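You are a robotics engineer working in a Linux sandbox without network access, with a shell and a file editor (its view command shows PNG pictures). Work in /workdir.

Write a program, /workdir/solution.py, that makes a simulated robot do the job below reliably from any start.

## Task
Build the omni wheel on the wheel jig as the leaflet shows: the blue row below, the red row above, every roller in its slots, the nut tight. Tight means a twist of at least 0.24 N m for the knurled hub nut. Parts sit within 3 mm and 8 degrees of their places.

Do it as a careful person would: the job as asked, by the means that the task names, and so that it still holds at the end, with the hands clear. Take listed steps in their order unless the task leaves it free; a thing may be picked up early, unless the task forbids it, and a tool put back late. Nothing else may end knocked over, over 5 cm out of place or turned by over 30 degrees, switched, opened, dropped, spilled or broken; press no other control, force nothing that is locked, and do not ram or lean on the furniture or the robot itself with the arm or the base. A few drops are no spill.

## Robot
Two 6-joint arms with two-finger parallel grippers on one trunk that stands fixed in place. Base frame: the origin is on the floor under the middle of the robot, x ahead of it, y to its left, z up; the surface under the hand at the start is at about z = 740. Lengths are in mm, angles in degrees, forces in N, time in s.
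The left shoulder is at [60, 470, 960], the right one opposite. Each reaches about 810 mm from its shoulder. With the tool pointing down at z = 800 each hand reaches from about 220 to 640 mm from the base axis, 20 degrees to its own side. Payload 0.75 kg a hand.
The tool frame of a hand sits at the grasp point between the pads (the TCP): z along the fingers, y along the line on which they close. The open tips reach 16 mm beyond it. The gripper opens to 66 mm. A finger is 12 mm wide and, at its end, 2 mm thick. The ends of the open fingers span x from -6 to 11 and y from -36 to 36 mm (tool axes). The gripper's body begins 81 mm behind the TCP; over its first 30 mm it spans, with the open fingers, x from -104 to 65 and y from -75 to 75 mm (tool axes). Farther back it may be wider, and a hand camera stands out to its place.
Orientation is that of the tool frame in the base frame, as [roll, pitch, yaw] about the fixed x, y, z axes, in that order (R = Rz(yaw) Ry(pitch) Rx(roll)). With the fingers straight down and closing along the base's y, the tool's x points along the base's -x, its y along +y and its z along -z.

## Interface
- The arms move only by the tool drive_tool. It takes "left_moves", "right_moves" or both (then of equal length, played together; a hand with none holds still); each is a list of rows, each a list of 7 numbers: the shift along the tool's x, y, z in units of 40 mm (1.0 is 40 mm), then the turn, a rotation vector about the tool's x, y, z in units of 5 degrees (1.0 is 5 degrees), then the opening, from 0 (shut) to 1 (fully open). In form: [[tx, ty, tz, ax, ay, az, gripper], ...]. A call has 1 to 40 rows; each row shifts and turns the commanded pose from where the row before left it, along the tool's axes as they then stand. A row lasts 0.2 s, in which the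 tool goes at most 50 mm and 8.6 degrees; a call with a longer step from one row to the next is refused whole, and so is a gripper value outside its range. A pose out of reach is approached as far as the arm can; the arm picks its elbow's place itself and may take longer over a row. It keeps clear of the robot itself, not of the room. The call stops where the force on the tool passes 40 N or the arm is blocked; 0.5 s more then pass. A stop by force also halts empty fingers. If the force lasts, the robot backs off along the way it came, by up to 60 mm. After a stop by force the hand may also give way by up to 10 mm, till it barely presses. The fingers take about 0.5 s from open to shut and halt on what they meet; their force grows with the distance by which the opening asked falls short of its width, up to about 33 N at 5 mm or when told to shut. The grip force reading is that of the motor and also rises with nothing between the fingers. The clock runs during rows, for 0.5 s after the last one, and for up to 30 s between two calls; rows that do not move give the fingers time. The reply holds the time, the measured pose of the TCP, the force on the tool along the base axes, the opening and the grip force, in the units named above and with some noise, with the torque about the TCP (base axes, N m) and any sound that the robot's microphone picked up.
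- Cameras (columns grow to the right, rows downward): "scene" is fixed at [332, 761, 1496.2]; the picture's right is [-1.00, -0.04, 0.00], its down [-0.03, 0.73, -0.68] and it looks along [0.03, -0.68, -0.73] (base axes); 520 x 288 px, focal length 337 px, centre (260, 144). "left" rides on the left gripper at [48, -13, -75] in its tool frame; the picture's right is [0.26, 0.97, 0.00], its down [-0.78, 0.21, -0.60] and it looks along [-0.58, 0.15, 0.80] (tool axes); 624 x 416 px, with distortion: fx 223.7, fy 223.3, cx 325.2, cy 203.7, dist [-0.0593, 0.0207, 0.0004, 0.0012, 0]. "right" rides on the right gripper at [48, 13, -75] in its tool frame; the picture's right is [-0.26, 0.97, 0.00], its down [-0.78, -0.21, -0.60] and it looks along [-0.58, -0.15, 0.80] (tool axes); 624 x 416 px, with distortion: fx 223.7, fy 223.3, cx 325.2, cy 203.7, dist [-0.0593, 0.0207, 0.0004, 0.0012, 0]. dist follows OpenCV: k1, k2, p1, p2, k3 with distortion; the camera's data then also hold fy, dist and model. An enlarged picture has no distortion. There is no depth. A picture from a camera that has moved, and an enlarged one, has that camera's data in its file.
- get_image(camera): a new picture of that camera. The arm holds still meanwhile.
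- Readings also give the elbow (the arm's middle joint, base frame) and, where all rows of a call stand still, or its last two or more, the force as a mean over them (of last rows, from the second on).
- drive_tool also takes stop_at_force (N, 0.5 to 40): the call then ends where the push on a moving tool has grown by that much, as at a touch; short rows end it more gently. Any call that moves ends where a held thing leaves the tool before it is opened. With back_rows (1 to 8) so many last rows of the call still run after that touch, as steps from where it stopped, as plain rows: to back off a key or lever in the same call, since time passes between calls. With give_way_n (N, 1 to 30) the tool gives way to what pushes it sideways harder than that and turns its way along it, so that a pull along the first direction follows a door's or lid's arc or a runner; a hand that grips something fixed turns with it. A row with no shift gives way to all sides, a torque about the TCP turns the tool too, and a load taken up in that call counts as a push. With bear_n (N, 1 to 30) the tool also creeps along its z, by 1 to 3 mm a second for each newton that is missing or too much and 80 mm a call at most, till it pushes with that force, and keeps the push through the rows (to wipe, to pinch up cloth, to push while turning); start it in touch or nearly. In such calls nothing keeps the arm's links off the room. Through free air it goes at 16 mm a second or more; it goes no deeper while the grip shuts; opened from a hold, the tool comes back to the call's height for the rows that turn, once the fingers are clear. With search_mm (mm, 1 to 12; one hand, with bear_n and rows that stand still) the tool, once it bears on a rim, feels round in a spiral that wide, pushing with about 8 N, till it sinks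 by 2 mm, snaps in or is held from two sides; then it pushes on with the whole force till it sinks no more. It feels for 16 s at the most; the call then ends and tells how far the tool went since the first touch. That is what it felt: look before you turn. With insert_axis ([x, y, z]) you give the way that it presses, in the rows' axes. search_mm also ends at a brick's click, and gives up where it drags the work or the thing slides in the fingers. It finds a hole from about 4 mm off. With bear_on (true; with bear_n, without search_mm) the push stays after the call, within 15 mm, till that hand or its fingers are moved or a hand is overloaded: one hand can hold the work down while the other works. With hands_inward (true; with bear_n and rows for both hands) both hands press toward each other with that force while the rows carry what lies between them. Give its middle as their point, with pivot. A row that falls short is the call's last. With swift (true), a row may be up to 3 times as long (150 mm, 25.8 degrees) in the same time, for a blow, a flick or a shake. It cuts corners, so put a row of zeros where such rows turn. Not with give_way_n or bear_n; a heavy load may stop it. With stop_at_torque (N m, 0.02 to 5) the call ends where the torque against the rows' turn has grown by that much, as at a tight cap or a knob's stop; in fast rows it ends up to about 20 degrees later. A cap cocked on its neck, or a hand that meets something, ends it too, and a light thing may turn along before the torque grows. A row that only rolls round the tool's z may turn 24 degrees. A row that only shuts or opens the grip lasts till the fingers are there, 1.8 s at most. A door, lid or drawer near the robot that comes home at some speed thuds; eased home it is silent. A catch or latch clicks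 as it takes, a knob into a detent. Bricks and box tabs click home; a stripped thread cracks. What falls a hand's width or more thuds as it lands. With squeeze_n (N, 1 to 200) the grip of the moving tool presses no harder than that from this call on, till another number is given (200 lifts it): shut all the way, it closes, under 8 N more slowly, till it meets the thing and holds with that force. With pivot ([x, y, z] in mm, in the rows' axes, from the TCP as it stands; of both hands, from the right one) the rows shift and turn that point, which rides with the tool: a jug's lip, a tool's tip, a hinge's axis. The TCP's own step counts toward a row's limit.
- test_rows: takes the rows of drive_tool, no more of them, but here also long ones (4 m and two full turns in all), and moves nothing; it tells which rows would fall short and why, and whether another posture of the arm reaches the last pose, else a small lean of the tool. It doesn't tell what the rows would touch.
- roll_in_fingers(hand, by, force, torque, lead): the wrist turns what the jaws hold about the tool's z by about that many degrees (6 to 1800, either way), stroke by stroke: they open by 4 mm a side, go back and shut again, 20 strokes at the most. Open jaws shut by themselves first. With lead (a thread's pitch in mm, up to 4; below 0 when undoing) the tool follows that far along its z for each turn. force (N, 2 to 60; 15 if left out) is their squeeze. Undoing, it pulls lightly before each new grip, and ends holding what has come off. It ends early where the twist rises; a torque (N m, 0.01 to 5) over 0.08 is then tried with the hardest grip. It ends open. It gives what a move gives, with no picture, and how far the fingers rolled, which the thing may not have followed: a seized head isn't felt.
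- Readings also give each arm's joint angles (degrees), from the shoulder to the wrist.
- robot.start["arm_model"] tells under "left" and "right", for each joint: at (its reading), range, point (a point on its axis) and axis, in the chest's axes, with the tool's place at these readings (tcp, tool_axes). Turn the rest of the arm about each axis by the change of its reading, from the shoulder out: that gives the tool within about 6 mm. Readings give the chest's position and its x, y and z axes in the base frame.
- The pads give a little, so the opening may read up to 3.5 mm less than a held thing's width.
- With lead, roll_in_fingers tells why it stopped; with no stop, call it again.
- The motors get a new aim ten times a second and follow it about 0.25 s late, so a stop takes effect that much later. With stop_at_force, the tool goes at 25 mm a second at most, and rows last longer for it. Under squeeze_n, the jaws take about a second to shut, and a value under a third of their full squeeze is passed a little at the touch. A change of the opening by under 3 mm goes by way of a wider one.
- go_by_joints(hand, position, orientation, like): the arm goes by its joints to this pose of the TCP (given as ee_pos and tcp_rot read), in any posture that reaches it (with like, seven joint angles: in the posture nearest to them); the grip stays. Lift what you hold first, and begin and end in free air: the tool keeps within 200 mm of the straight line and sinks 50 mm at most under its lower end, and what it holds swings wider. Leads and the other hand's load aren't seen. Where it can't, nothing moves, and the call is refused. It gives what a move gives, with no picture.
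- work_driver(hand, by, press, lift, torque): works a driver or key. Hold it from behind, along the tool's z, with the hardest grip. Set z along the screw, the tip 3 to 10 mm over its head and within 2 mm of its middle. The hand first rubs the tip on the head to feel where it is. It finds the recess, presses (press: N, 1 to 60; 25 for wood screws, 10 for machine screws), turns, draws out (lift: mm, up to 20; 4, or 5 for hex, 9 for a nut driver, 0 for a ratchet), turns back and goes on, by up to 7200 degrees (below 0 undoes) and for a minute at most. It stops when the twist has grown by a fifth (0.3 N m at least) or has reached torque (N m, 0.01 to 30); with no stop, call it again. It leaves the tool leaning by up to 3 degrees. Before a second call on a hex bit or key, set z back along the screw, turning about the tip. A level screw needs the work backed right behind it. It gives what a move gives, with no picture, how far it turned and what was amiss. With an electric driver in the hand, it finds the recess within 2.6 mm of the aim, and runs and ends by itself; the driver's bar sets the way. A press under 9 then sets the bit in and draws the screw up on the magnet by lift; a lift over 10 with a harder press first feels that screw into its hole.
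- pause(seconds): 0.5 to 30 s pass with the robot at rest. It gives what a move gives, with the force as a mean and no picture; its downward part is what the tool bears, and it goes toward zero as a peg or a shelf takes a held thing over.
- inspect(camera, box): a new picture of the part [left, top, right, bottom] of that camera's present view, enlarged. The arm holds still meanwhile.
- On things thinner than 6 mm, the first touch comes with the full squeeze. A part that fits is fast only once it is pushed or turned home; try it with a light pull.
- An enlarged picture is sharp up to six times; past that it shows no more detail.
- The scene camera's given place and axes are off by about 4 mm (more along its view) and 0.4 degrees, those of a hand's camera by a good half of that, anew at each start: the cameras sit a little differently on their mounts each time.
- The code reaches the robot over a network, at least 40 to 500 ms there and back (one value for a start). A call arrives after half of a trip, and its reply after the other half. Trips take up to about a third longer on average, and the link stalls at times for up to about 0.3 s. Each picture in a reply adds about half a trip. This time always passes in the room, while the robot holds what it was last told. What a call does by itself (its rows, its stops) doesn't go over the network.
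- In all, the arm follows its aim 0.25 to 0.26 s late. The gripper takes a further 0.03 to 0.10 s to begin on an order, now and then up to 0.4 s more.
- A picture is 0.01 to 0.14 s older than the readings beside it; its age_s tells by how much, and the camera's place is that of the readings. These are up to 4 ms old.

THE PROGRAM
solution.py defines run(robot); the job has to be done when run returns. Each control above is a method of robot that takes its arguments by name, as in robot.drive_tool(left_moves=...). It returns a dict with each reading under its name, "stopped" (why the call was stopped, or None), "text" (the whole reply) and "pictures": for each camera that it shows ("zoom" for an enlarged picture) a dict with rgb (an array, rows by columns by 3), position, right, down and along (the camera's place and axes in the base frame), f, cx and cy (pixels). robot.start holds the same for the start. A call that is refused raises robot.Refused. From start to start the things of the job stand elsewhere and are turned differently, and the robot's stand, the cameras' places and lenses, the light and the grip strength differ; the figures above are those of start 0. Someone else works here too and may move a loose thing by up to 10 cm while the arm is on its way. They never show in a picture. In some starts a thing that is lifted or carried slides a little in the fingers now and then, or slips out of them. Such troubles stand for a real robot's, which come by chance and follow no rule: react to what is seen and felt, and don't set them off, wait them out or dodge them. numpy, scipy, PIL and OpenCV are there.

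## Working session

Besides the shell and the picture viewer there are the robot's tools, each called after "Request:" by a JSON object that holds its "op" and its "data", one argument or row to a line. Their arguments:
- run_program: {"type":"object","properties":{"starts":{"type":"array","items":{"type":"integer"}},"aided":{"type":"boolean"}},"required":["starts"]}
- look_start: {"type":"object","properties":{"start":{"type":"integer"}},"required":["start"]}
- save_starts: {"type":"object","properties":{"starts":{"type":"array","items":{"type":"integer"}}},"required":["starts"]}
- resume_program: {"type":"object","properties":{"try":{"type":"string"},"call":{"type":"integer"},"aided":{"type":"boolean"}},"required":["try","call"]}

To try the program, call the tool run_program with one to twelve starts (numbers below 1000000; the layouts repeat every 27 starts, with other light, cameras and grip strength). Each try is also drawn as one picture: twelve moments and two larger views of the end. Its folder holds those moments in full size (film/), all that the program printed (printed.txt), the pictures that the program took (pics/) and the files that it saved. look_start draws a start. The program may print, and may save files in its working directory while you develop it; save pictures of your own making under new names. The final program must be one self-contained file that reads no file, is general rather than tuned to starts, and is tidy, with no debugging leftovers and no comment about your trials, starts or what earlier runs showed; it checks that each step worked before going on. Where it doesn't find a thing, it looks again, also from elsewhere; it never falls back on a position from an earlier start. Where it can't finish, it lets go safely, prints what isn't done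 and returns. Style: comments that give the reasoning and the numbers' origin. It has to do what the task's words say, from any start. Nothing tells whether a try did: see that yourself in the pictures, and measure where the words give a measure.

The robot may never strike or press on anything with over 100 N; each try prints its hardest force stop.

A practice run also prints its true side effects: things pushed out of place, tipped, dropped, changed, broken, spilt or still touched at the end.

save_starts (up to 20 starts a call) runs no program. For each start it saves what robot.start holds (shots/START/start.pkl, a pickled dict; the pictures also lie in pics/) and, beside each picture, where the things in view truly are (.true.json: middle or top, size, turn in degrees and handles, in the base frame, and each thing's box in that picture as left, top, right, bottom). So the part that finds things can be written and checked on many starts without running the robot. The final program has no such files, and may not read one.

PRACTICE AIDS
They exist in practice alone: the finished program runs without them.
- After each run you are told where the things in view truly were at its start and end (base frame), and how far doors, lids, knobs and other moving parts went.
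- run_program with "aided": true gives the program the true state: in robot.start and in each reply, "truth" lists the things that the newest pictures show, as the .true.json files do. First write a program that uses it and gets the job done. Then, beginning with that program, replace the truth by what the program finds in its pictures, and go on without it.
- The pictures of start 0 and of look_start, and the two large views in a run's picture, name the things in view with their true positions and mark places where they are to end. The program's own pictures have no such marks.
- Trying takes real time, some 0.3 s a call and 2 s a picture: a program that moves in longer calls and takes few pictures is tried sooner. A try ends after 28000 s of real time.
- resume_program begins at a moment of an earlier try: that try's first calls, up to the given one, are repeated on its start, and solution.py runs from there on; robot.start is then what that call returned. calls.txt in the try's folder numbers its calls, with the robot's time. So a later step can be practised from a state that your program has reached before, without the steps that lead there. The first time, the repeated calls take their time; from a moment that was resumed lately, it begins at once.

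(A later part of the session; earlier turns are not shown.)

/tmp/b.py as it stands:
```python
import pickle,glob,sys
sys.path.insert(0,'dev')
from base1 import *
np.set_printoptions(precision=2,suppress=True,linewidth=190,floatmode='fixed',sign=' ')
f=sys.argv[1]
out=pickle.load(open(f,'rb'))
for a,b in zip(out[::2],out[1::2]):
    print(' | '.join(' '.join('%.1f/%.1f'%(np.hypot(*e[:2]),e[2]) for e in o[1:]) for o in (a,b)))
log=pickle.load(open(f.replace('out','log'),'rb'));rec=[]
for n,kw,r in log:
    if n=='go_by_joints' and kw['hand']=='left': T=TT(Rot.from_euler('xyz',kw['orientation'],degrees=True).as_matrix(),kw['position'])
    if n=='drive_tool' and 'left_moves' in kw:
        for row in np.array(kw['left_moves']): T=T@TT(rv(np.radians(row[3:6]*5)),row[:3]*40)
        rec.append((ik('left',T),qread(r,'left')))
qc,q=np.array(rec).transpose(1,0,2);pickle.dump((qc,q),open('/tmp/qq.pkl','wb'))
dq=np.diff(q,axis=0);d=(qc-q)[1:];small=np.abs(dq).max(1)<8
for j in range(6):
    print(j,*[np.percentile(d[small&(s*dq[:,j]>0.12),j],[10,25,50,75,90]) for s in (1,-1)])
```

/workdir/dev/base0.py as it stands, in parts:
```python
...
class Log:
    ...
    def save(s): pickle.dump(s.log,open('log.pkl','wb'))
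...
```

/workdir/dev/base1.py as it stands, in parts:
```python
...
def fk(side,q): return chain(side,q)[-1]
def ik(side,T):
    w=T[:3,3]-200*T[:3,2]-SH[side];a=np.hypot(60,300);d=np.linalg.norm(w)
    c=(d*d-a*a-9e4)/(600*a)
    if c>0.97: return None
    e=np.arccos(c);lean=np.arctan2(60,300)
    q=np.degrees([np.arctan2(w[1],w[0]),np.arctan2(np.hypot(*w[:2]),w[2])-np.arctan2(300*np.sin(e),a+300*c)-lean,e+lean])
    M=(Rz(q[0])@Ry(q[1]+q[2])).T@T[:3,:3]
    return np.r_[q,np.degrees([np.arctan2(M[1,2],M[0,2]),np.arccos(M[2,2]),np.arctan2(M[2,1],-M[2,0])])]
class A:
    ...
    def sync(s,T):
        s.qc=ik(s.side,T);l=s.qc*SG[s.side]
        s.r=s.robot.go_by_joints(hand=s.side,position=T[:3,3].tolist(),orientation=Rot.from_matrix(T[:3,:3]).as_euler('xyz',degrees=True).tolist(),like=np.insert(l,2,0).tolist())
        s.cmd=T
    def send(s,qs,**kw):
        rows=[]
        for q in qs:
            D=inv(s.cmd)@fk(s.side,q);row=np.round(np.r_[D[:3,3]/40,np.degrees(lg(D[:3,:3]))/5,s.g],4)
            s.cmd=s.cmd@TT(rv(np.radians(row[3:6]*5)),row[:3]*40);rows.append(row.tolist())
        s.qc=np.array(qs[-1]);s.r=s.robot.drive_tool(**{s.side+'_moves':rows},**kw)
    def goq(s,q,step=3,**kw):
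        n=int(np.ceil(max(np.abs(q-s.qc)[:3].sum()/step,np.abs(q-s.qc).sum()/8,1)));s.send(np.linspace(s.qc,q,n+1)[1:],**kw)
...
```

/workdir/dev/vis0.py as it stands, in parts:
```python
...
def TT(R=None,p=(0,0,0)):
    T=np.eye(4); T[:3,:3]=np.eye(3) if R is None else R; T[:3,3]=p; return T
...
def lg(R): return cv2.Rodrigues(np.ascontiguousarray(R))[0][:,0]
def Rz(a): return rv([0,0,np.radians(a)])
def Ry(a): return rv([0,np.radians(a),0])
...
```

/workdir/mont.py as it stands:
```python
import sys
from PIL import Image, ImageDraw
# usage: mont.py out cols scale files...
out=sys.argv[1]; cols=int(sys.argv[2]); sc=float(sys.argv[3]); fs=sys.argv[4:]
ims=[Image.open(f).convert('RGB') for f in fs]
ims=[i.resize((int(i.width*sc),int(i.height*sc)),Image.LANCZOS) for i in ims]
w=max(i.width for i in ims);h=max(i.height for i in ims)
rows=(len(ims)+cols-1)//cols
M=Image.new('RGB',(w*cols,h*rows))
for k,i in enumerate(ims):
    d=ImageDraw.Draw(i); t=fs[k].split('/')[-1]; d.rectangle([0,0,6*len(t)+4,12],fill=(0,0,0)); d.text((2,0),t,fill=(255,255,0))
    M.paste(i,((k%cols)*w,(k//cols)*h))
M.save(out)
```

```bash
cd /workdir && for s in 1 28 55 82; do echo == $s; python3 /tmp/b.py runs/011_start$s/out.pkl; done
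```

```text
== 1
0.8/-4.2 0.5/1.0 | 0.3/-0.4
1.9/-6.5 1.7/-1.0 1.0/1.0 0.4/1.1 | 1.8/1.7 0.6/1.8 1.3/1.9 0.1/1.4 0.7/0.6 0.3/0.3
1.1/-1.8 1.3/0.5 0.7/0.5 | 0.9/-0.2 1.1/2.3 0.7/2.7 1.2/2.7 1.3/0.5 0.7/-0.7 1.0/-1.0
1.4/-7.8 0.8/0.1 | 2.1/-0.0 1.5/2.0 0.7/1.4 0.8/1.3 0.6/0.8 0.5/1.3 0.9/0.5
1.7/-0.9 0.7/0.4 | 1.4/-2.1 0.5/0.7 0.8/1.1 1.0/1.4 0.7/1.6 1.5/1.7 1.0/-3.2
1.4/-5.9 0.8/0.3 | 1.3/-2.7 0.4/1.1 0.6/1.2 1.0/0.8 0.7/-0.2 0.9/-1.6 1.4/-1.5
0.7/0.8 | 1.6/-2.2 2.0/5.9 0.5/-0.9 0.3/-1.3 1.2/-1.5 0.4/0.2 0.4/0.4
0.5/-5.8 1.0/-2.7 0.7/1.1 | 1.3/0.3 0.9/0.2 1.1/0.2 0.6/0.3 0.4/0.2 0.6/0.2 0.5/0.5
0.9/-5.3 0.4/0.9 | 0.5/-0.8 0.7/0.7 1.5/1.8 1.6/2.3 0.7/2.5 1.4/-0.3 0.8/-0.2
1.1/-3.7 0.4/0.4 | 0.9/-0.2 0.7/0.2 0.8/1.0 1.0/2.8 1.8/1.0 0.3/-1.2 1.0/-1.5
2.0/-3.7 1.0/1.8 2.3/3.2 0.7/0.0 | 2.5/-4.3 0.2/1.0 1.1/1.4 1.4/1.3 1.0/-0.6 0.7/-0.5 0.4/1.4
3.1/-0.8 2.4/0.4 0.9/0.5 | 1.2/-3.7 2.1/4.9 1.9/-0.7 0.7/0.7 0.2/1.8 0.4/2.0 1.6/4.7
2.5/-1.9 2.5/1.7 1.2/0.3 1.3/0.4 1.6/-0.0 1.0/-0.4 1.0/0.0 | 1.7/-2.7 1.6/2.2 0.5/3.9 0.5/0.0 0.5/-0.1 2.2/-1.3 1.4/0.2
0.6/-2.1 1.2/-1.9 0.8/-3.1 1.2/0.6 2.1/-0.6 1.9/-0.5 0.7/-0.5 | 1.7/-1.9 1.0/1.7 0.6/3.0 2.2/3.6 1.2/2.7 0.4/1.7 1.1/-0.9
1.9/1.2 0.2/1.3 | 1.3/-4.6 1.0/2.1 1.3/2.5 1.3/-0.1 1.6/-0.1 0.8/0.1 0.9/-0.2
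1.6/-5.4 0.5/0.5 | 1.0/-5.9 1.5/-0.1 1.1/-0.0 0.6/0.3 0.9/0.4 0.9/0.6 0.5/0.5
0 [-0.03  0.02  0.09  0.10  0.13] [-0.23 -0.14 -0.06 -0.02  0.01]
1 [-0.69 -0.54 -0.39 -0.24 -0.17] [-2.12 -1.98 -1.95 -0.59 -0.55]
2 [-0.52 -0.33 -0.14  0.02  0.35] [-1.21 -0.88 -0.53 -0.35 -0.17]
3 [-0.21 -0.11  0.03  0.25  0.36] [-0.25 -0.15 -0.00  0.12  0.24]
4 [-0.46 -0.28 -0.16  0.13  0.31] [-0.61 -0.42 -0.25 -0.05  0.15]
5 [-0.36 -0.14 -0.01  0.16  0.34] [-0.35 -0.20 -0.05  0.12  0.21]
== 28
0.7/-4.3 0.8/0.8 | 0.9/-1.9 0.8/0.6 1.3/0.7 1.6/1.0 2.0/1.0 1.0/0.8 0.7/-0.6
2.6/-6.6 0.8/-1.0 | 2.1/1.8 1.7/1.5 0.3/-0.8
1.6/-1.0 0.3/0.6 | 0.2/-1.9 1.4/2.6 0.6/-0.8 0.2/-0.7
1.8/-8.3 2.0/1.4 2.4/3.2 1.0/0.1 | 1.9/-3.4 0.2/1.1 1.7/2.6 1.1/0.3 0.3/1.2 0.6/1.4 0.9/1.4
2.4/1.2 1.1/1.0 1.1/0.8 0.2/0.9 | 0.7/-1.8 0.9/-0.6 1.4/1.6 0.7/1.7 1.4/1.6 1.4/-1.9 1.8/-2.6
0.9/-3.5 1.8/-2.1 1.3/-1.1 0.1/-0.8 | 1.9/1.7 1.5/-0.9 1.1/-0.8 1.3/1.3 0.6/1.0 0.9/0.9 0.2/0.7
1.3/2.8 0.7/4.6 0.3/-0.0 | 0.9/-1.7 1.2/-1.8 0.9/-0.5 0.6/-0.9 0.3/0.6
0.8/-5.1 1.0/-1.1 | 1.8/1.8 1.3/0.7 1.9/0.3 1.2/-0.6 1.7/-0.4 0.8/1.3 0.6/3.5
1.4/-3.6 0.6/0.9 | 1.1/-0.9 0.4/0.3 0.9/1.0 1.2/1.1 1.1/0.9 1.7/-1.3 0.8/-0.2
1.4/0.2 0.5/0.3 | 1.8/-0.5 1.4/0.4 0.7/0.3 1.2/0.6 0.6/0.5 0.6/0.8 1.2/0.6
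0.7/-3.5 1.2/-0.5 1.6/-0.0 1.2/1.9 0.6/0.6 | 0.5/0.8 0.5/0.7 0.5/0.4 0.7/0.5 0.6/0.2 1.0/-0.2 0.6/-0.4
0.8/-1.2 | 1.9/4.2 2.4/2.9 1.9/-0.4 0.5/-0.9 0.7/-1.2 1.6/-0.9 1.4/-0.5
1.0/-1.5 | 0.3/2.5 1.5/1.6 1.1/-4.3 1.1/3.7 0.3/-0.7
0.8/-7.7 0.6/1.8 | 1.3/1.2 0.8/0.4 0.6/-0.2 0.8/-0.4 0.4/0.0 0.5/0.3 2.4/2.1
1.7/1.5 0.5/-0.7 | 1.2/0.1 1.3/1.1 0.2/0.1
0.5/-3.8 0.6/-0.5 | 0.9/-2.4 0.6/-0.3 1.4/0.9 2.0/-0.3 1.1/0.9 0.8/-0.2 0.7/-1.6
0 [-0.09 -0.09 -0.06 -0.02  0.05] [-0.24 -0.22 -0.14 -0.07 -0.05]
1 [-0.73 -0.58 -0.45 -0.38 -0.32] [-2.26 -2.18 -2.16 -1.80 -1.12]
2 [-0.69 -0.49 -0.27 -0.18 -0.04] [-1.07 -0.80 -0.56 -0.41 -0.22]
3 [-0.11 -0.06  0.02  0.11  0.28] [-0.11  0.03  0.11  0.22  0.29]
4 [-0.35 -0.22 -0.09  0.12  0.34] [-0.30 -0.19 -0.01  0.13  0.22]
5 [-0.67 -0.60 -0.41 -0.31 -0.24] [-0.60 -0.44 -0.25 -0.09  0.01]
== 55
1.5/-1.3 1.4/0.4 1.0/1.3 1.8/1.4 0.6/0.4 | 1.9/-1.9 0.5/0.3 0.5/0.7 1.4/0.8 0.9/0.1 0.4/0.2
1.9/-6.2 0.9/-1.4 | 0.8/-0.1 0.6/0.5 0.9/0.6 0.5/0.8 1.2/1.2 1.0/0.5 0.9/-0.4
1.3/-0.5 0.6/0.3 | 1.5/0.1 0.2/0.6
0.8/-6.7 1.3/0.6 1.3/0.0 1.1/0.8 0.5/0.2 | 2.1/-1.2 1.3/0.9 1.2/1.5 0.9/0.5 1.2/0.2 1.3/-0.3 0.3/0.1
1.3/1.7 0.5/1.3 | 1.0/-1.0 0.7/-0.8 0.9/-0.2 0.9/-0.1 0.8/0.8 1.0/-0.4 0.3/-0.3
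1.3/-4.2 0.9/-2.5 0.2/-0.3 | 0.4/-0.3 0.3/1.0 1.1/-0.8 0.5/-0.5 0.5/0.7 0.1/0.7
0.9/1.0 | 1.4/-2.9 0.3/2.3 0.2/2.2 0.6/-0.7 1.0/0.4 0.7/-2.0 1.8/1.8
1.2/-5.7 0.4/1.3 | 0.5/-1.8 0.7/-0.3 0.6/0.5 1.7/0.2 0.7/0.4 0.7/0.5 0.3/0.1
1.6/-4.4 1.3/1.0 1.3/1.0 0.3/0.2 | 0.9/-0.3 0.7/-0.2 0.8/-0.1 0.7/1.1 1.2/0.9 0.6/-0.2 0.6/-0.0
0.5/-0.0 | 1.2/0.1 0.4/0.1 0.4/0.1
0.8/-1.2 | 0.4/1.2 1.4/1.1 0.5/-0.0 1.6/-0.3 0.3/0.0
2.6/0.1 1.0/-0.8 0.7/0.6 | 0.4/-0.7
1.9/-2.2 0.8/1.4 | 0.8/-1.0 0.7/0.5 1.6/1.0 0.8/-0.0 0.6/0.4 0.4/-1.8 0.9/3.1
0.5/-6.3 0.8/-0.7 | 0.3/1.3 2.6/3.6 0.7/2.5 0.5/1.9 0.9/-1.2 1.2/-2.0 1.1/-0.6
1.5/-0.6 0.4/1.7 | 0.8/-1.9 0.2/1.2 1.3/1.5 0.4/-0.7 0.8/-0.3 0.4/-0.0 0.6/0.6
1.7/-3.2 0.8/-2.7 1.2/0.4 0.7/0.5 | 0.9/-1.0 0.6/1.6 1.5/1.3 0.0/0.4
0 [-0.04 -0.01  0.01  0.03  0.07] [-0.13 -0.12 -0.08 -0.07 -0.07]
1 [-0.93 -0.75 -0.62 -0.52 -0.40] [-2.21 -2.08 -1.98 -0.87 -0.59]
2 [-0.13 -0.02  0.07  0.24  0.38] [-0.44 -0.27 -0.08  0.23  0.36]
3 [-0.31 -0.13 -0.01  0.11  0.16] [-0.26 -0.12 -0.03  0.14  0.31]
4 [-0.52 -0.41 -0.28 -0.17 -0.09] [-0.55 -0.39 -0.31 -0.21 -0.08]
5 [-0.22 -0.10  0.15  0.31  0.43] [-0.07  0.04  0.25  0.37  0.55]
== 82
0.8/-3.8 0.4/-0.2 | 0.3/0.6
3.4/-8.0 0.9/0.6 | 0.5/-0.1 1.4/0.5 1.2/0.5 1.1/0.0 0.8/0.3 0.5/0.9 2.7/1.8
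0.8/-1.9 | 0.8/-1.1 1.3/2.0 2.3/1.2 0.6/-0.8 0.9/-0.6 0.3/0.2
1.6/-6.8 2.1/0.3 0.6/-0.4 | 1.8/3.2 0.5/2.6 0.8/1.7 0.4/0.3
0.6/-1.4 | 1.0/-2.1 0.3/1.4 0.5/1.2 0.7/0.5 0.8/0.5 0.7/0.5 1.2/0.0
2.0/-8.8 1.4/2.9 1.6/1.3 0.8/-0.4 | 0.2/0.4
1.0/-1.4 | 1.9/-1.1 2.0/4.3 1.8/3.8 1.0/-1.2 0.9/1.1 0.9/-3.5 2.4/-3.4
0.3/-7.9 1.2/0.4 0.9/3.0 1.5/2.9 0.4/0.2 | 1.2/-3.5 0.4/-0.2 0.4/0.7 0.5/1.1 1.1/1.4 2.4/1.8 0.9/1.3
1.5/-5.7 2.0/0.4 2.0/0.7 0.8/0.3 | 0.2/-0.4
0.6/-1.2 | 0.5/-0.8 0.2/0.4
3.0/-4.4 0.7/1.2 | 0.9/-0.8 0.6/1.2 0.2/1.4 0.9/1.5 1.0/1.5 0.9/-1.4 0.8/0.2
0.0/-3.6 0.3/-0.1 | 0.7/-1.6 1.6/3.5 0.6/1.6 1.6/3.5 0.8/-0.6 2.2/-4.1 1.5/-1.5
1.8/-1.8 1.3/-0.1 0.6/-0.1 | 1.8/-2.0 1.0/1.8 0.7/2.2 1.6/-3.5 1.5/0.2 1.8/1.2 0.5/2.4
1.3/-7.4 0.5/-0.5 | 1.7/0.8 0.7/1.0 0.9/1.3 0.9/1.2 0.7/0.5 0.6/-0.7 1.7/-0.4
2.2/0.0 0.9/0.3 | 2.0/9.7 1.9/8.0 0.5/1.5 0.1/0.2
1.7/-9.2 2.2/3.4 1.6/3.0 1.4/-1.6 1.5/-1.6 1.3/-1.4 1.6/0.2 | 0.8/-0.7 0.6/1.2 1.0/1.5 2.2/0.9 1.5/-0.4 0.5/-0.8 2.1/-1.5
0 [-0.02  0.08  0.10  0.14  0.17] [-0.17 -0.11 -0.07  0.00  0.03]
1 [-0.88 -0.77 -0.61 -0.41 -0.31] [-2.32 -2.24 -1.28 -0.46 -0.40]
2 [-0.31 -0.00  0.17  0.40  0.57] [-0.74 -0.49 -0.17  0.01  0.48]
3 [-0.19 -0.07  0.12  0.27  0.40] [-0.43 -0.23 -0.10  0.14  0.19]
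4 [-0.83 -0.58 -0.37 -0.18  0.08] [-0.77 -0.53 -0.34 -0.17 -0.05]
5 [-0.20 -0.00  0.12  0.21  0.29] [-0.51 -0.34 -0.17  0.01  0.18]
```

```bash
cd /workdir && python3 /tmp/b.py runs/011_start55/out.pkl >/dev/null; python3 - <<'E'
import pickle,numpy as np
np.set_printoptions(precision=2,suppress=True,linewidth=190,floatmode='fixed',sign=' ')
qc,q=pickle.load(open('/tmp/qq.pkl','rb'))
for i in list(range(1,50)): print(i,'dqc',qc[i]-qc[i-1],'dq',q[i]-q[i-1],'c-m',qc[i]-q[i])
E
```

```text
1 dqc [-0.09  2.53  1.46  0.37 -3.50 -0.68] dq [ 0.06  2.38  1.52  0.18 -3.37 -0.43] c-m [-0.14 -0.29 -0.13  0.11 -0.23  0.11]
2 dqc [-0.15  0.14  0.10  0.30 -0.61 -0.35] dq [-0.22  0.22  0.10  0.28 -1.00 -0.66] c-m [-0.07 -0.38 -0.13  0.13  0.15  0.42]
3 dqc [ 0.01  0.00  0.00  0.20  0.38  0.12] dq [ 0.01  0.02  0.12  0.32  0.43  0.22] c-m [-0.07 -0.40 -0.25  0.02  0.11  0.32]
4 dqc [ 0.00 -0.00 -0.37 -0.18  0.12 -0.11] dq [-0.02  0.01 -0.04 -0.22  0.30 -0.10] c-m [-0.05 -0.41 -0.57  0.06 -0.08  0.32]
5 dqc [ 0.03 -0.00 -0.22  0.08 -0.17  0.04] dq [-0.01 -0.01 -0.17  0.27 -0.04 -0.22] c-m [-0.01 -0.40 -0.62 -0.12 -0.20  0.57]
6 dqc [ 0.06  1.17  0.93 -0.02 -1.94 -0.07] dq [ 0.02  1.15  0.28 -0.08 -1.83  0.20] c-m [ 0.03 -0.38  0.02 -0.07 -0.32  0.31]
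7 dqc [ 0.03  0.00  0.41  0.04 -0.19 -0.25] dq [-0.02 -0.01  0.50  0.05 -0.42 -0.51] c-m [ 0.07 -0.37 -0.07 -0.08 -0.09  0.56]
8 dqc [-0.02  0.00  0.00  0.23  0.11  0.03] dq [-0.02  0.01  0.06  0.10  0.08  0.21] c-m [ 0.07 -0.39 -0.13  0.05 -0.06  0.37]
9 dqc [ 0.05  0.00 -0.34 -0.08  0.15 -0.01] dq [ 0.06  0.03 -0.06  0.12  0.32 -0.20] c-m [ 0.05 -0.42 -0.41 -0.14 -0.23  0.56]
10 dqc [-0.10 -0.00 -0.15 -0.13 -0.11  0.16] dq [ 0.03  0.12 -0.36 -0.41 -0.03  0.39] c-m [-0.07 -0.54 -0.20  0.14 -0.31  0.33]
11 dqc [-0.02 -0.03  0.00  0.14  0.29 -0.10] dq [-0.01  0.01 -0.00  0.11  0.13  0.02] c-m [-0.08 -0.58 -0.20  0.17 -0.15  0.22]
12 dqc [  5.18  -1.52  -2.95  15.04  -7.30 121.82] dq [  5.06  -0.23  -2.58  14.95  -7.12 121.80] c-m [ 0.04 -1.87 -0.57  0.25 -0.33  0.24]
13 dqc [ 0.21  2.76  0.95  1.11 -3.38 -1.55] dq [ 0.18  1.36  0.52  1.32 -3.47 -1.55] c-m [ 0.07 -0.47 -0.14  0.03 -0.24  0.24]
14 dqc [-0.02  0.46  0.50  0.46 -0.48 -0.70] dq [ 0.05  0.35  0.47  0.55 -0.56 -0.83] c-m [-0.00 -0.37 -0.11 -0.05 -0.15  0.37]
15 dqc [-0.06  1.38  0.52  0.71 -1.41 -0.92] dq [-0.00  1.53  0.24  0.72 -1.23 -0.81] c-m [-0.05 -0.52  0.17 -0.06 -0.33  0.26]
16 dqc [-0.16 -0.00  0.03  0.30  0.26 -0.48] dq [-0.09 -0.05  0.17 -0.05  0.12 -0.41] c-m [-0.13 -0.47  0.03  0.29 -0.20  0.19]
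17 dqc [-0.04 -0.02 -0.00  0.34 -0.15 -0.08] dq [-0.03  0.01  0.07  0.44  0.01 -0.04] c-m [-0.14 -0.49 -0.04  0.19 -0.36  0.15]
18 dqc [-0.11 -0.00  0.00  0.39 -0.17 -0.51] dq [-0.12  0.03  0.07  0.28 -0.31 -0.43] c-m [-0.13 -0.53 -0.10  0.30 -0.22  0.07]
19 dqc [ 0.01  0.00 -0.30 -0.02  0.36 -0.00] dq [ 0.01 -0.01  0.04 -0.18  0.23  0.22] c-m [-0.13 -0.52 -0.44  0.46 -0.09 -0.15]
20 dqc [ 0.02  0.00 -0.21  0.11  0.06 -0.15] dq [ 0.01  0.03 -0.18  0.37  0.26 -0.44] c-m [-0.12 -0.55 -0.48  0.20 -0.29  0.14]
21 dqc [-0.06 -0.00 -0.08 -0.17 -0.13  0.16] dq [-0.07  0.02 -0.14  0.17 -0.20 -0.40] c-m [-0.10 -0.57 -0.41 -0.14 -0.21  0.70]
22 dqc [ -8.90   1.33 -14.89 -13.47  34.54  25.80] dq [ -8.90   1.26 -14.91 -13.57  34.54  26.00] c-m [-0.11 -0.50 -0.39 -0.03 -0.21  0.50]
23 dqc [ 0.12  2.70  1.96  0.32 -3.55 -1.04] dq [ 0.03  2.85  1.32 -0.04 -3.46 -0.46] c-m [-0.03 -0.64  0.25  0.33 -0.30 -0.07]
24 dqc [-0.02  0.00  0.19  0.42 -0.12 -0.63] dq [-0.03  0.01  0.23  0.64 -0.13 -1.14] c-m [-0.01 -0.65  0.21  0.11 -0.29  0.43]
25 dqc [-0.01  0.91  0.85  0.02 -1.85 -0.06] dq [ 0.04  0.83  1.03  0.06 -1.76  0.15] c-m [-0.05 -0.57  0.03  0.07 -0.38  0.22]
26 dqc [-0.08 -0.03  0.00 -0.01 -0.38 -0.25] dq [-0.01  0.02  0.03 -0.07 -0.55 -0.11] c-m [-0.12 -0.62 -0.01  0.13 -0.22  0.09]
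27 dqc [  7.51  -7.34   8.98 -34.64 -33.85 -31.88] dq [  7.40  -5.90   8.90 -34.42 -33.81 -31.92] c-m [-0.01 -2.06  0.07 -0.09 -0.26  0.13]
28 dqc [-0.18  2.71  1.15 -1.15 -3.11  1.28] dq [-0.05  1.17  1.03 -1.31 -2.89  1.34] c-m [-0.15 -0.52  0.20  0.06 -0.48  0.07]
29 dqc [-0.01  0.59  0.40 -0.67 -0.79  0.79] dq [-0.02  0.52  0.64 -0.27 -0.92  0.15] c-m [-0.15 -0.45 -0.03 -0.34 -0.35  0.71]
30 dqc [-0.02  0.01  0.00 -0.63 -0.29  0.85] dq [-0.07  0.01  0.08 -1.20 -0.35  1.89] c-m [-0.09 -0.44 -0.12  0.23 -0.29 -0.34]
31 dqc [ 0.20  0.01 -0.00 -0.27  0.02 -0.12] dq [ 0.02  0.04 -0.02  0.42  0.22 -1.29] c-m [ 0.09 -0.48 -0.09 -0.46 -0.49  0.84]
32 dqc [ 0.09 -0.00  0.00 -0.36 -0.26  0.78] dq [ 0.16  0.02  0.03 -0.74 -0.37  1.59] c-m [ 0.02 -0.49 -0.12 -0.08 -0.37  0.02]
33 dqc [-0.15  1.33  0.32 -0.60 -1.01  0.38] dq [ 0.00  1.27  0.11 -0.36 -1.35  0.03] c-m [-0.13 -0.44  0.09 -0.31 -0.03  0.37]
34 dqc [-0.08 -0.01  0.20 -0.38  0.17  0.48] dq [-0.05  0.05  0.26 -0.99  0.36  0.90] c-m [-0.15 -0.50  0.03  0.30 -0.22 -0.05]
35 dqc [ 0.17 -0.00 -0.40  0.10  0.02  0.18] dq [-0.01  0.02 -0.00  0.61  0.02 -0.22] c-m [ 0.03 -0.52 -0.37 -0.22 -0.23  0.35]
36 dqc [ 0.08  0.00 -0.24 -0.32  0.13  0.17] dq [ 0.08  0.01 -0.18 -0.65  0.24  0.57] c-m [ 0.03 -0.53 -0.43  0.12 -0.34 -0.04]
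37 dqc [ 0.03 -0.03 -0.00  0.12 -0.20 -0.15] dq [ 0.08 -0.04 -0.01  0.66 -0.11 -0.74] c-m [-0.02 -0.52 -0.42 -0.42 -0.43  0.54]
38 dqc [-0.14 -0.00  0.02 -0.28 -0.13  0.28] dq [ 0.01  0.04 -0.07 -0.43 -0.21  0.42] c-m [-0.17 -0.56 -0.33 -0.27 -0.35  0.40]
39 dqc [-0.07 -0.01  0.00  0.10  0.30 -0.03] dq [-0.08 -0.02  0.06  0.11  0.09 -0.10] c-m [-0.16 -0.55 -0.39 -0.29 -0.15  0.47]
40 dqc [  9.64  16.22 -42.75   5.29  53.94  19.26] dq [  9.42  16.44 -43.10   5.22  53.95  19.23] c-m [ 0.06 -0.78 -0.04 -0.22 -0.16  0.50]
41 dqc [ 0.16  2.04  2.41 -0.06 -2.87  1.16] dq [ 0.22  2.22  2.06 -0.20 -2.71  1.16] c-m [-0.01 -0.96  0.32 -0.09 -0.32  0.50]
42 dqc [-0.02  0.00 -0.55  0.00 -0.00  0.13] dq [ 0.02 -0.00 -0.07  0.03 -0.27  0.48] c-m [-0.04 -0.95 -0.16 -0.11 -0.05  0.15]
43 dqc [-0.13 -0.00  2.31 -0.11 -2.64  0.36] dq [ 0.01 -0.01  1.91 -0.13 -2.33  0.23] c-m [-0.18 -0.94  0.24 -0.09 -0.36  0.28]
44 dqc [-0.07  0.11  0.00 -0.08 -0.21  0.18] dq [ 0.00  0.02  0.01 -0.09 -0.16 -0.02] c-m [-0.26 -0.86  0.23 -0.09 -0.40  0.48]
45 dqc [-0.07  0.08 -0.00 -0.00 -0.06  0.20] dq [-0.10  0.01  0.10 -0.02  0.07  0.41] c-m [-0.23 -0.79  0.12 -0.07 -0.53  0.27]
46 dqc [ 0.09  0.02  0.00 -0.01 -0.23 -0.17] dq [-0.02  0.00  0.01  0.01 -0.49 -0.16] c-m [-0.13 -0.77  0.11 -0.10 -0.28  0.26]
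47 dqc [ 0.05  0.01 -0.00 -0.01  0.27 -0.00] dq [ 0.02  0.02  0.13 -0.01  0.27 -0.10] c-m [-0.10 -0.78 -0.02 -0.10 -0.28  0.35]
48 dqc [ 0.02 -0.00 -0.40  0.00 -0.01  0.08] dq [ 0.00  0.03 -0.30  0.02 -0.11  0.09] c-m [-0.08 -0.81 -0.13 -0.12 -0.17  0.34]
49 dqc [ 0.03  0.09 -0.00 -0.01  0.26 -0.02] dq [-0.00  0.02 -0.02 -0.02  0.30 -0.14] c-m [-0.05 -0.75 -0.11 -0.10 -0.22  0.46]
```

```bash
cd /workdir && cat > solution.py <<'E'
import sys,os; sys.path.insert(0,'/workdir/dev')
from base1 import *
def run(robot):
    robot=Log(robot)
    L=A(robot,'left');R=A(robot,'right');out={}
    R.sync(TT(Ry(180),[330,-450,1000]))
    T=TT(Rz(-40)@Ry(160),[500,100,880])
    L.sync(TT(None,[0,0,40])@T);q=ik('left',T);L.goq(q);w=np.array([0,0,0,0,0,1.5])
    def rec(k):
        M=fk('left',L.q());out.setdefault(k,[]).append(np.r_[Rz(40)@(M[:3,3]-L.cmd[:3,3]),Rz(40)@np.degrees(lg(M[:3,:3]@L.cmd[:3,:3].T)),L.q()-L.qc])
    for i in range(16): L.send([q+w,q]);rec('wiggle')
    for i in range(6): L.send([q]);rec('zero')
    for i in range(16): L.send([q+w,q],stop_at_force=30);rec('wiggle_stop')
    for i in range(16): L.send([q+w,q],swift=True);rec('wiggle_swift')
    for i in range(16): L.send([q+[.03*i,0,0,0,0,0]]);rec('tiny')
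    for i in range(16): L.send([q+[.03*(16-i),0,0,0,0,0]],stop_at_force=30);rec('tiny_stop')
    for i in range(16):
        L.sync(fk('left',q+w*(i%2)));rec('joints')
    for i in range(16): L.send([q+w,q],give_way_n=30);rec('wiggle_give')
    pickle.dump(out,open('out.pkl','wb'))
    robot.save()
E
cat > /tmp/c.py <<'E'
import pickle,numpy as np,glob
np.set_printoptions(precision=2,suppress=True,linewidth=190,floatmode='fixed',sign=' ')
out=pickle.load(open(sorted(glob.glob('runs/*/out.pkl'))[-1],'rb'))
for k,v in out.items():
    v=np.array(v);print(k,'sd',np.diff(v,axis=0).std(0)/2**.5);print('   rad',v[:,0]);print('   tan',v[:,1]);print('   z',v[:,2]);print('   rz',v[:,5])
E
```

```text
(no output)
```

Request:
{"op": "run_program", "data": {
  "starts": [1]
}}

```text
start 1: the program ran to its end; ended at 127 s after 121 calls; force stops 0; side effects: none; picture: runs/012_start1/film.png
truly, at the start (base frame, mm): hexagon hub middle [289.0, 6.0, 776.0], turned -33.0 degrees; blue slotted disc middle [419.0, 289.0, 758.0], turned -82.0 degrees; blue cover disc middle [445.0, 470.0, 754.0], turned -84.0 degrees; rubber roller middle [299.0, 230.0, 751.0], turned 46.0 degrees; rubber roller middle [473.0, -194.0, 751.0], turned -96.0 degrees; rubber roller middle [620.0, -73.0, 751.0], turned 111.0 degrees; rubber roller middle [440.0, 196.0, 751.0], turned -47.0 degrees; rubber roller middle [608.0, 158.0, 751.0], turned 44.0 degrees; rubber roller middle [654.0, -238.0, 751.0], turned -8.0 degrees; red slotted disc middle [545.0, 289.0, 758.0], turned -71.0 degrees; red cover disc middle [612.0, 479.0, 748.0], turned 131.0 degrees; rubber roller middle [516.0, 8.0, 759.0], turned -90.0 degrees; rubber roller middle [407.0, 39.0, 759.0],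 turned -179.0 degrees; rubber roller middle [492.0, 99.0, 761.0], turned 109.0 degrees; rubber roller middle [612.0, 91.0, 751.0], turned -126.0 degrees; rubber roller middle [543.0, 181.0, 761.0], turned 76.0 degrees
truly, at the end (base frame, mm): hexagon hub middle [289.0, 6.0, 776.0], turned -33.0 degrees; blue slotted disc middle [419.0, 289.0, 758.0], turned -82.0 degrees; blue cover disc middle [445.0, 470.0, 754.0], turned -84.0 degrees; rubber roller middle [299.0, 230.0, 751.0], turned 46.0 degrees; rubber roller middle [473.0, -194.0, 751.0], turned -96.0 degrees; rubber roller middle [620.0, -73.0, 751.0], turned 111.0 degrees; rubber roller middle [440.0, 196.0, 751.0], turned -47.0 degrees; rubber roller middle [608.0, 158.0, 751.0], turned 44.0 degrees; red slotted disc middle [545.0, 289.0, 758.0], turned -71.0 degrees; red cover disc middle [612.0, 479.0, 748.0], turned 131.0 degrees; rubber roller middle [516.0, 8.0, 759.0], turned -90.0 degrees; rubber roller middle [407.0, 39.0, 759.0], turned -179.0 degrees; rubber roller middle [492.0, 99.0, 761.0], turned 109.0 degrees; rubber roller middle [612.0, 91.0, 751.0], turned -126.0 degrees; rubber roller middle [543.0, 181.0, 761.0], turned 76.0 degrees; rubber roller middle [353.0, 6.0, 751.0], turned 136.0 degrees
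```

```bash
cd /workdir && python3 /tmp/c.py
```

```text
wiggle sd [ 0.39  0.27  0.29  0.05  0.12  0.14  0.01  0.03  0.06  0.09  0.14  0.17]
   rad [-2.65 -3.04 -3.42 -2.83 -4.01 -3.92 -3.18 -3.37 -3.27 -3.35 -4.39 -4.74 -3.86 -3.87 -3.57 -3.61]
   tan [ 1.16  0.01  0.31  0.41  0.49  0.43  0.94  0.71  0.46  0.24  0.62  0.57  0.09  0.09  0.22  0.43]
   z [-5.78 -6.97 -8.03 -8.01 -8.50 -8.48 -8.48 -8.67 -9.29 -9.38 -9.40 -9.59 -9.29 -9.38 -9.37 -9.37]
   rz [-0.25 -0.50 -0.39 -0.48 -0.29 -0.48  0.02 -0.16 -0.12 -0.27  0.02 -0.16 -0.30 -0.30 -0.13 -0.17]
zero sd [ 0.07  0.07  0.07  0.01  0.01  0.00  0.01  0.00  0.01  0.01  0.01  0.01]
   rad [-3.72 -3.73 -3.84 -3.85 -3.91 -4.18]
   tan [ 0.42  0.44  0.38  0.39  0.33  0.55]
   z [ -9.47  -9.56  -9.67  -9.76  -9.76 -10.06]
   rz [-0.17 -0.17 -0.18 -0.18 -0.18 -0.17]
wiggle_stop sd [ 0.42  0.13  0.14  0.07  0.14  0.20  0.01  0.02  0.03  0.07  0.15  0.22]
   rad [-4.72 -3.92 -3.28 -3.92 -3.75 -4.38 -4.05 -3.71 -4.17 -4.34 -4.92 -4.37 -4.01 -4.81 -3.96 -4.81]
   tan [ 0.38  0.10  0.04  0.18  0.21  0.62  0.39  0.29  0.17  0.12  0.09  0.25  0.46  0.30  0.50  0.44]
   z [-10.25 -10.05  -9.95 -10.24 -10.32 -10.70 -10.60 -10.50 -10.71 -10.72 -10.94 -10.75 -10.64 -10.92 -10.73 -11.01]
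   rz [-0.54 -0.39 -0.03 -0.22 -0.19 -0.06 -0.46 -0.19 -0.62 -0.59 -0.38 -0.11 -0.02 -0.44 -0.07 -0.44]
wiggle_swift sd [ 0.47  0.15  0.18  0.05  0.14  0.15  0.01  0.01  0.02  0.04  0.14  0.17]
   rad [-3.06 -3.91 -4.46 -4.26 -3.82 -4.29 -3.51 -3.97 -3.77 -4.21 -3.42 -4.25 -4.17 -3.10 -4.28 -3.86]
   tan [ 0.62  0.34  0.61  0.19  0.19  0.18  0.16  0.27 -0.02  0.23  0.32  0.30  0.10  0.37  0.30  0.44]
   z [-10.50 -10.88 -11.00 -10.89 -11.05 -11.26 -11.07 -11.27 -11.17 -11.37 -10.90 -11.19 -11.17 -10.77 -11.08 -10.88]
   rz [-0.06 -0.52 -0.34 -0.20 -0.20 -0.15 -0.29 -0.20 -0.57 -0.20 -0.20 -0.10 -0.20 -0.11  0.02 -0.29]
tiny sd [ 0.14  0.34  0.06  0.03  0.04  0.07  0.03  0.01  0.01  0.01  0.05  0.08]
   rad [-3.70 -3.42 -3.05 -3.54 -3.54 -3.53 -3.53 -3.64 -3.69 -3.59 -3.63 -3.64 -3.58 -3.64 -3.66 -3.92]
   tan [ 0.43  0.10 -0.16 -0.51 -0.81 -1.05 -1.35 -1.64 -1.87 -1.41 -1.64 -1.94 -0.70 -1.06 -1.29 -0.47]
   z [-10.86 -10.85 -10.86 -11.04 -11.04 -11.05 -11.05 -11.15 -11.15 -11.23 -11.24 -11.33 -11.18 -11.18 -11.21 -11.41]
   rz [-0.29 -0.33 -0.35 -0.02 -0.05 -0.07 -0.10 -0.13 -0.16 -0.10 -0.13 -0.16 -0.16 -0.19 -0.22 -0.27]
tiny_stop sd [ 0.10  0.22  0.08  0.01  0.02  0.00  0.02  0.03  0.04  0.02  0.03  0.03]
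   rad [-3.92 -3.92 -4.03 -4.02 -3.98 -3.98 -4.04 -4.05 -4.11 -4.06 -3.78 -3.46 -3.78 -3.83 -3.89 -3.95]
   tan [-0.77 -0.47 -0.10  0.20  0.43  0.73  0.97  1.27  1.51  1.25  1.58  0.91  0.48  0.85  1.09  1.34]
   z [-11.41 -11.50 -11.52 -11.52 -11.52 -11.52 -11.52 -11.61 -11.62 -11.59 -11.47 -11.64 -11.28 -11.38 -11.47 -11.48]
   rz [-0.30 -0.27 -0.23 -0.20 -0.18 -0.15 -0.12 -0.09 -0.06 -0.01  0.02  0.03  0.06  0.10  0.12  0.15]
joints sd [ 0.35  0.14  0.10  0.12  0.10  0.34  0.01  0.00  0.01  0.04  0.10  0.36]
   rad [-3.91 -3.98 -3.87 -3.87 -4.02 -4.04 -3.38 -4.90 -4.03 -4.03 -4.04 -3.98 -3.99 -3.99 -3.95 -3.89]
   tan [ 1.57  1.23  1.09  1.08  0.53  0.25  0.56  0.53  0.68  0.68  0.55  0.62  0.47  0.47  0.25  0.32]
   z [-11.56 -11.57 -11.59 -11.68 -11.78 -11.78 -11.58 -11.97 -11.66 -11.66 -11.66 -11.66 -11.66 -11.66 -11.66 -11.65]
   rz [ 0.18  0.25 -0.14  0.48 -0.08 -0.03  0.10  0.32 -0.19  0.22 -0.41  0.18 -0.41  0.22 -0.33  0.27]
wiggle_give sd [ 0.56  0.24  0.15  0.06  0.18  0.17  0.01  0.02  0.04  0.08  0.20  0.21]
   rad [-3.36 -4.26 -3.11 -3.78 -3.75 -4.01 -4.62 -3.10 -3.97 -3.96 -3.04 -4.08 -3.37 -3.22 -3.07 -3.91]
   tan [ 0.36  0.36  0.93  0.97  0.65  0.29  0.15 -0.14  0.58  0.43  0.43  0.43  0.95  0.54  0.30  0.26]
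   z [-11.46 -11.95 -11.73 -12.05 -11.95 -12.05 -12.33 -12.08 -12.10 -12.22 -12.10 -12.41 -12.47 -12.48 -12.32 -12.60]
   rz [-0.33 -0.32 -0.00 -0.42 -0.10 -0.47 -0.12 -0.48 -0.35 -0.25 -0.20 -0.07 -0.16 -0.39 -0.18 -0.13]
```

```bash
cd /workdir && cat > solution.py <<'E'
import sys,os; sys.path.insert(0,'/workdir/dev')
from base1 import *
def run(robot):
    robot=Log(robot)
    L=A(robot,'left');R=A(robot,'right');out={}
    R.sync(TT(Ry(180),[330,-450,1000]))
    T=TT(Rz(-40)@Ry(160),[500,100,900])
    L.sync(TT(None,[0,0,40])@T);q=ik('left',T);L.goq(q)
    def rec(k): out.setdefault(k,[]).append(np.r_[L.q(),L.qc,L.r['time']])
    for j,d,n,m in((4,.09,14,1),(4,.3,6,1),(4,1,5,1),(4,.09,5,10),(3,.3,6,1),(2,.3,8,1),(1,.3,10,1),(0,.2,6,1)):
        for mode in('rows','joints'):
            if mode=='joints' and m>1: continue
            for sg in (1,-1):
                for i in range(n):
                    if mode=='rows': L.send([L.qc+np.eye(6)[j]*d*sg*(k+1) for k in range(m)])
                    else: L.sync(fk('left',L.qc+np.eye(6)[j]*d*sg))
                    rec((j,d,m,mode))
    pickle.dump(out,open('out.pkl','wb'))
    robot.save()
E
cat > /tmp/c.py <<'E'
import pickle,numpy as np,glob
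np.set_printoptions(precision=2,suppress=True,linewidth=220,floatmode='fixed',sign=' ')
out=pickle.load(open(sorted(glob.glob('runs/*/out.pkl'))[-1],'rb'))
for k,v in out.items():
    v=np.array(v);e=v[:,6:12]-v[:,:6];print(k,'sd',np.diff(e,axis=0).std(0)/2**.5,'dt %.1f'%np.diff(v[:,12]).mean());print('   ',e[:,k[0]])
E
```

```text
(no output)
```

Request:
{"op": "run_program", "data": {
  "starts": [1]
}}

```text
start 1: the program ran to its end; ended at 236 s after 233 calls; force stops 0; side effects: none; picture: runs/013_start1/film.png
truly, at the start (base frame, mm): hexagon hub middle [289.0, 6.0, 776.0], turned -33.0 degrees; blue slotted disc middle [419.0, 289.0, 758.0], turned -82.0 degrees; blue cover disc middle [445.0, 470.0, 754.0], turned -84.0 degrees; rubber roller middle [299.0, 230.0, 751.0], turned 46.0 degrees; rubber roller middle [473.0, -194.0, 751.0], turned -96.0 degrees; rubber roller middle [620.0, -73.0, 751.0], turned 111.0 degrees; rubber roller middle [440.0, 196.0, 751.0], turned -47.0 degrees; rubber roller middle [608.0, 158.0, 751.0], turned 44.0 degrees; rubber roller middle [654.0, -238.0, 751.0], turned -8.0 degrees; red slotted disc middle [545.0, 289.0, 758.0], turned -71.0 degrees; red cover disc middle [612.0, 479.0, 748.0], turned 131.0 degrees; rubber roller middle [516.0, 8.0, 759.0], turned -90.0 degrees; rubber roller middle [407.0, 39.0, 759.0], turned -179.0 degrees; rubber roller middle [492.0, 99.0, 761.0], turned 109.0 degrees; rubber roller middle [612.0, 91.0, 751.0], turned -126.0 degrees; rubber roller middle [543.0, 181.0, 761.0], turned 76.0 degrees
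truly, at the end (base frame, mm): hexagon hub middle [289.0, 6.0, 776.0], turned -33.0 degrees; blue slotted disc middle [419.0, 289.0, 758.0], turned -82.0 degrees; blue cover disc middle [445.0, 470.0, 754.0], turned -84.0 degrees; rubber roller middle [299.0, 230.0, 751.0], turned 46.0 degrees; rubber roller middle [473.0, -194.0, 751.0], turned -96.0 degrees; rubber roller middle [620.0, -73.0, 751.0], turned 111.0 degrees; rubber roller middle [440.0, 196.0, 751.0], turned -47.0 degrees; rubber roller middle [608.0, 158.0, 751.0], turned 44.0 degrees; red slotted disc middle [545.0, 289.0, 758.0], turned -71.0 degrees; red cover disc middle [612.0, 479.0, 748.0], turned 131.0 degrees; rubber roller middle [516.0, 8.0, 759.0], turned -90.0 degrees; rubber roller middle [407.0, 39.0, 759.0], turned -179.0 degrees; rubber roller middle [492.0, 99.0, 761.0], turned 109.0 degrees; rubber roller middle [612.0, 91.0, 751.0], turned -126.0 degrees; rubber roller middle [543.0, 181.0, 761.0], turned 76.0 degrees; rubber roller middle [353.0, 6.0, 751.0], turned 136.0 degrees
```

```bash
cd /workdir && python3 /tmp/c.py
```

```text
(4, 0.09, 1, 'rows') sd [ 0.01  0.05  0.07  0.06  0.11  0.04] dt 0.9
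    [-0.17 -0.06 -0.03  0.20  0.25  0.33  0.08  0.09  0.18  0.08  0.17  0.23  0.21  0.26  0.16  0.07 -0.22 -0.30 -0.58 -0.57 -0.58 -0.66 -0.78 -0.25 -0.25 -0.35 -0.46 -0.55]
(4, 0.09, 1, 'joints') sd [ 0.00  0.01  0.03  0.02  0.12  0.00] dt 0.9
    [-0.46 -0.37 -0.28 -0.19  0.13  0.23 -0.30 -0.21 -0.11 -0.02  0.07  0.12  0.25  0.34  0.25  0.05 -0.03 -0.17 -0.51 -0.35 -0.41 -0.50 -0.30 -0.35 -0.43 -0.52 -0.31 -0.40]
(4, 0.3, 1, 'rows') sd [ 0.01  0.00  0.01  0.05  0.19  0.02] dt 0.9
    [ 0.10 -0.31  0.04  0.19 -0.14  0.07 -0.39 -0.48 -0.66 -0.42 -0.66 -0.82]
(4, 0.3, 1, 'joints') sd [ 0.01  0.01  0.03  0.04  0.23  0.10] dt 0.9
    [-0.50  0.20 -0.15  0.15  0.32  0.00  0.02 -0.27 -0.60 -0.31 -0.32 -0.22]
(4, 1, 1, 'rows') sd [ 0.01  0.01  0.03  0.08  0.16  0.09] dt 0.9
    [ 0.30  0.11  0.10  0.50  0.10 -0.31 -0.25 -0.39 -0.38 -0.44]
(4, 1, 1, 'joints') sd [ 0.01  0.01  0.01  0.08  0.22  0.02] dt 0.9
    [ 0.11  0.35 -0.11  0.40  0.05  0.01 -0.39 -0.53 -0.48 -0.79]
(4, 0.09, 10, 'rows') sd [ 0.01  0.01  0.12  0.06  0.26  0.13] dt 2.7
    [ 0.11  0.06  0.04  0.29  0.48 -0.53 -0.36 -0.43 -0.52 -0.29]
(3, 0.3, 1, 'rows') sd [ 0.01  0.01  0.02  0.09  0.04  0.02] dt 0.9
    [ 0.18  0.27  0.38  0.33  0.28  0.33 -0.02 -0.04 -0.03 -0.25 -0.21 -0.12]
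(3, 0.3, 1, 'joints') sd [ 0.00  0.01  0.01  0.08  0.04  0.01] dt 0.9
    [ 0.18  0.28  0.33  0.33  0.28  0.23 -0.12 -0.12 -0.07 -0.02  0.03  0.08]
(2, 0.3, 1, 'rows') sd [ 0.01  0.02  0.14  0.04  0.13  0.03] dt 0.9
    [-0.09 -0.31 -0.20 -0.04 -0.30 -0.32 -0.01 -0.20 -0.52 -0.68 -0.47 -0.60 -0.60 -0.62 -0.31 -0.56]
(2, 0.3, 1, 'joints') sd [ 0.01  0.01  0.11  0.08  0.16  0.04] dt 0.9
    [-0.23 -0.41 -0.26 -0.01 -0.09 -0.20 -0.25 -0.36 -0.68 -0.52 -0.63 -0.42 -0.65 -0.59 -0.49 -0.43]
(1, 0.3, 1, 'rows') sd [ 0.02  0.17  0.09  0.07  0.15  0.02] dt 0.9
    [-0.67 -0.36 -0.38 -0.24 -0.18 -0.15 -0.53 -0.35 -0.63 -0.23 -0.55 -0.84 -1.15 -1.44 -1.74 -2.10 -2.36 -2.32 -2.28 -2.53]
(1, 0.3, 1, 'joints') sd [ 0.02  0.21  0.08  0.05  0.19  0.02] dt 0.9
    [-2.21 -1.90 -1.58 -1.19 -0.87 -0.59 -0.29 -0.34 -0.26 -0.13 -0.59 -0.91 -1.19 -1.46 -1.60 -1.87 -2.10 -2.32 -2.52 -2.01]
(0, 0.2, 1, 'rows') sd [ 0.08  0.07  0.09  0.06  0.13  0.14] dt 0.9
    [ 0.15  0.08  0.04  0.06  0.15  0.05 -0.21 -0.09 -0.25 -0.09 -0.13 -0.06]
(0, 0.2, 1, 'joints') sd [ 0.06  0.06  0.09  0.11  0.08  0.12] dt 0.9
    [ 0.13  0.15  0.08  0.10  0.13  0.02 -0.18 -0.15 -0.23 -0.09 -0.07 -0.15]
```

```bash
cd /workdir
python3 mont.py /tmp/m1.png 5 0.5 $(ls runs/008_start1/pics/{266,267,268,271,272,273,277,278,279,282,283,284,288,289,290,291,295,296,297,298,303,304,310,311,312}_zoom.png); python3 -c "
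import cv2,scipy,numpy;print(cv2.__version__,scipy.__version__,numpy.__version__,hasattr(cv2,'SIFT_create'))
import pickle
l=pickle.load(open('/workdir/runs/006_start1/log.pkl','rb'))
for n,kw,r in l[:8]:
    print(n,[k for k in r], [(c,list(p)) for c,p in r['pictures'].items()] if n!='start' else '')
print([r['text'] for n,kw,r in l if n=='inspect'][1]); p=[r for n,kw,r in l if n=='inspect'][1]['pictures']['zoom'];print({k:v for k,v in p.items() if k!='rgb'})
"
```

```text
4.12.0 1.16.1 2.3.5 True
start ['stopped', 'text', 'time', 'left_ee_pos', 'left_tcp_rot', 'left_wrist_force', 'left_ft_torque', 'left_gripper_width', 'left_grip_force', 'left_joint angles', 'left_elbow', 'right_ee_pos', 'right_tcp_rot', 'right_wrist_force', 'right_ft_torque', 'right_gripper_width', 'right_grip_force', 'right_joint angles', 'right_elbow', 'chest position', 'chest axes', 'truth', 'pictures', 'arm_model'] 
drive_tool ['stopped', 'text', 'time', 'left_ee_pos', 'left_tcp_rot', 'left_wrist_force', 'left_ft_torque', 'left_gripper_width', 'left_grip_force', 'left_joint angles', 'left_elbow', 'right_ee_pos', 'right_tcp_rot', 'right_wrist_force', 'right_ft_torque', 'right_gripper_width', 'right_grip_force', 'right_joint angles', 'right_elbow', "right joints allow a turn about the tool's z of", 'chest position', 'chest axes', 'truth', 'pictures'] []
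drive_tool ['stopped', 'text', 'time', 'left_ee_pos', 'left_tcp_rot', 'left_wrist_force', 'left_ft_torque', 'left_gripper_width', 'left_grip_force', 'left_joint angles', 'left_elbow', 'right_ee_pos', 'right_tcp_rot', 'right_wrist_force', 'right_ft_torque', 'right_gripper_width', 'right_grip_force', 'right_joint angles', 'right_elbow', "left joints allow a turn about the tool's z of", 'chest position', 'chest axes', 'truth', 'pictures'] []
pause ['stopped', 'text', 'time', 'left_ee_pos', 'left_tcp_rot', 'left_wrist_force', 'left_mean force', 'left_ft_torque', 'left_gripper_width', 'left_grip_force', 'left_joint angles', 'left_elbow', 'right_ee_pos', 'right_tcp_rot', 'right_wrist_force', 'right_mean force', 'right_ft_torque', 'right_gripper_width', 'right_grip_force', 'right_joint angles', 'right_elbow', 'chest position', 'chest axes', 'truth', 'pictures'] []
inspect ['stopped', 'text', '0.96 times; it has an f, cx and cy of its own', 'truth', 'pictures'] [('zoom', ['position', 'right', 'down', 'along', 'f', 'cx', 'cy', 'age_s', 'rgb'])]
inspect ['stopped', 'text', '3.97 times; it has an f, cx and cy of its own', 'truth', 'pictures'] [('zoom', ['position', 'right', 'down', 'along', 'f', 'cx', 'cy', 'age_s', 'rgb'])]
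drive_tool ['stopped', 'text', 'time', 'left_ee_pos', 'left_tcp_rot', 'left_wrist_force', 'left_ft_torque', 'left_gripper_width', 'left_grip_force', 'left_joint angles', 'left_elbow', 'right_ee_pos', 'right_tcp_rot', 'right_wrist_force', 'right_ft_torque', 'right_gripper_width', 'right_grip_force', 'right_joint angles', 'right_elbow', "left joints allow a turn about the tool's z of", 'chest position', 'chest axes', 'truth', 'pictures'] []
pause ['stopped', 'text', 'time', 'left_ee_pos', 'left_tcp_rot', 'left_wrist_force', 'left_mean force', 'left_ft_torque', 'left_gripper_width', 'left_grip_force', 'left_joint angles', 'left_elbow', 'right_ee_pos', 'right_tcp_rot', 'right_wrist_force', 'right_mean force', 'right_ft_torque', 'right_gripper_width', 'right_grip_force', 'right_joint angles', 'right_elbow', 'chest position', 'chest axes', 'truth', 'pictures'] []
3.97 times; it has an f, cx and cy of its own
{'position': array([243.6, 136.6, 952.6]), 'right': array([0.9387, 0.3447, 0.0049]), 'down': array([ 0.2143, -0.5948,  0.7748]), 'along': array([ 0.27  , -0.7263, -0.6322]), 'f': 888.0, 'cx': 335.9, 'cy': 408.6, 'age_s': 0.107}
```

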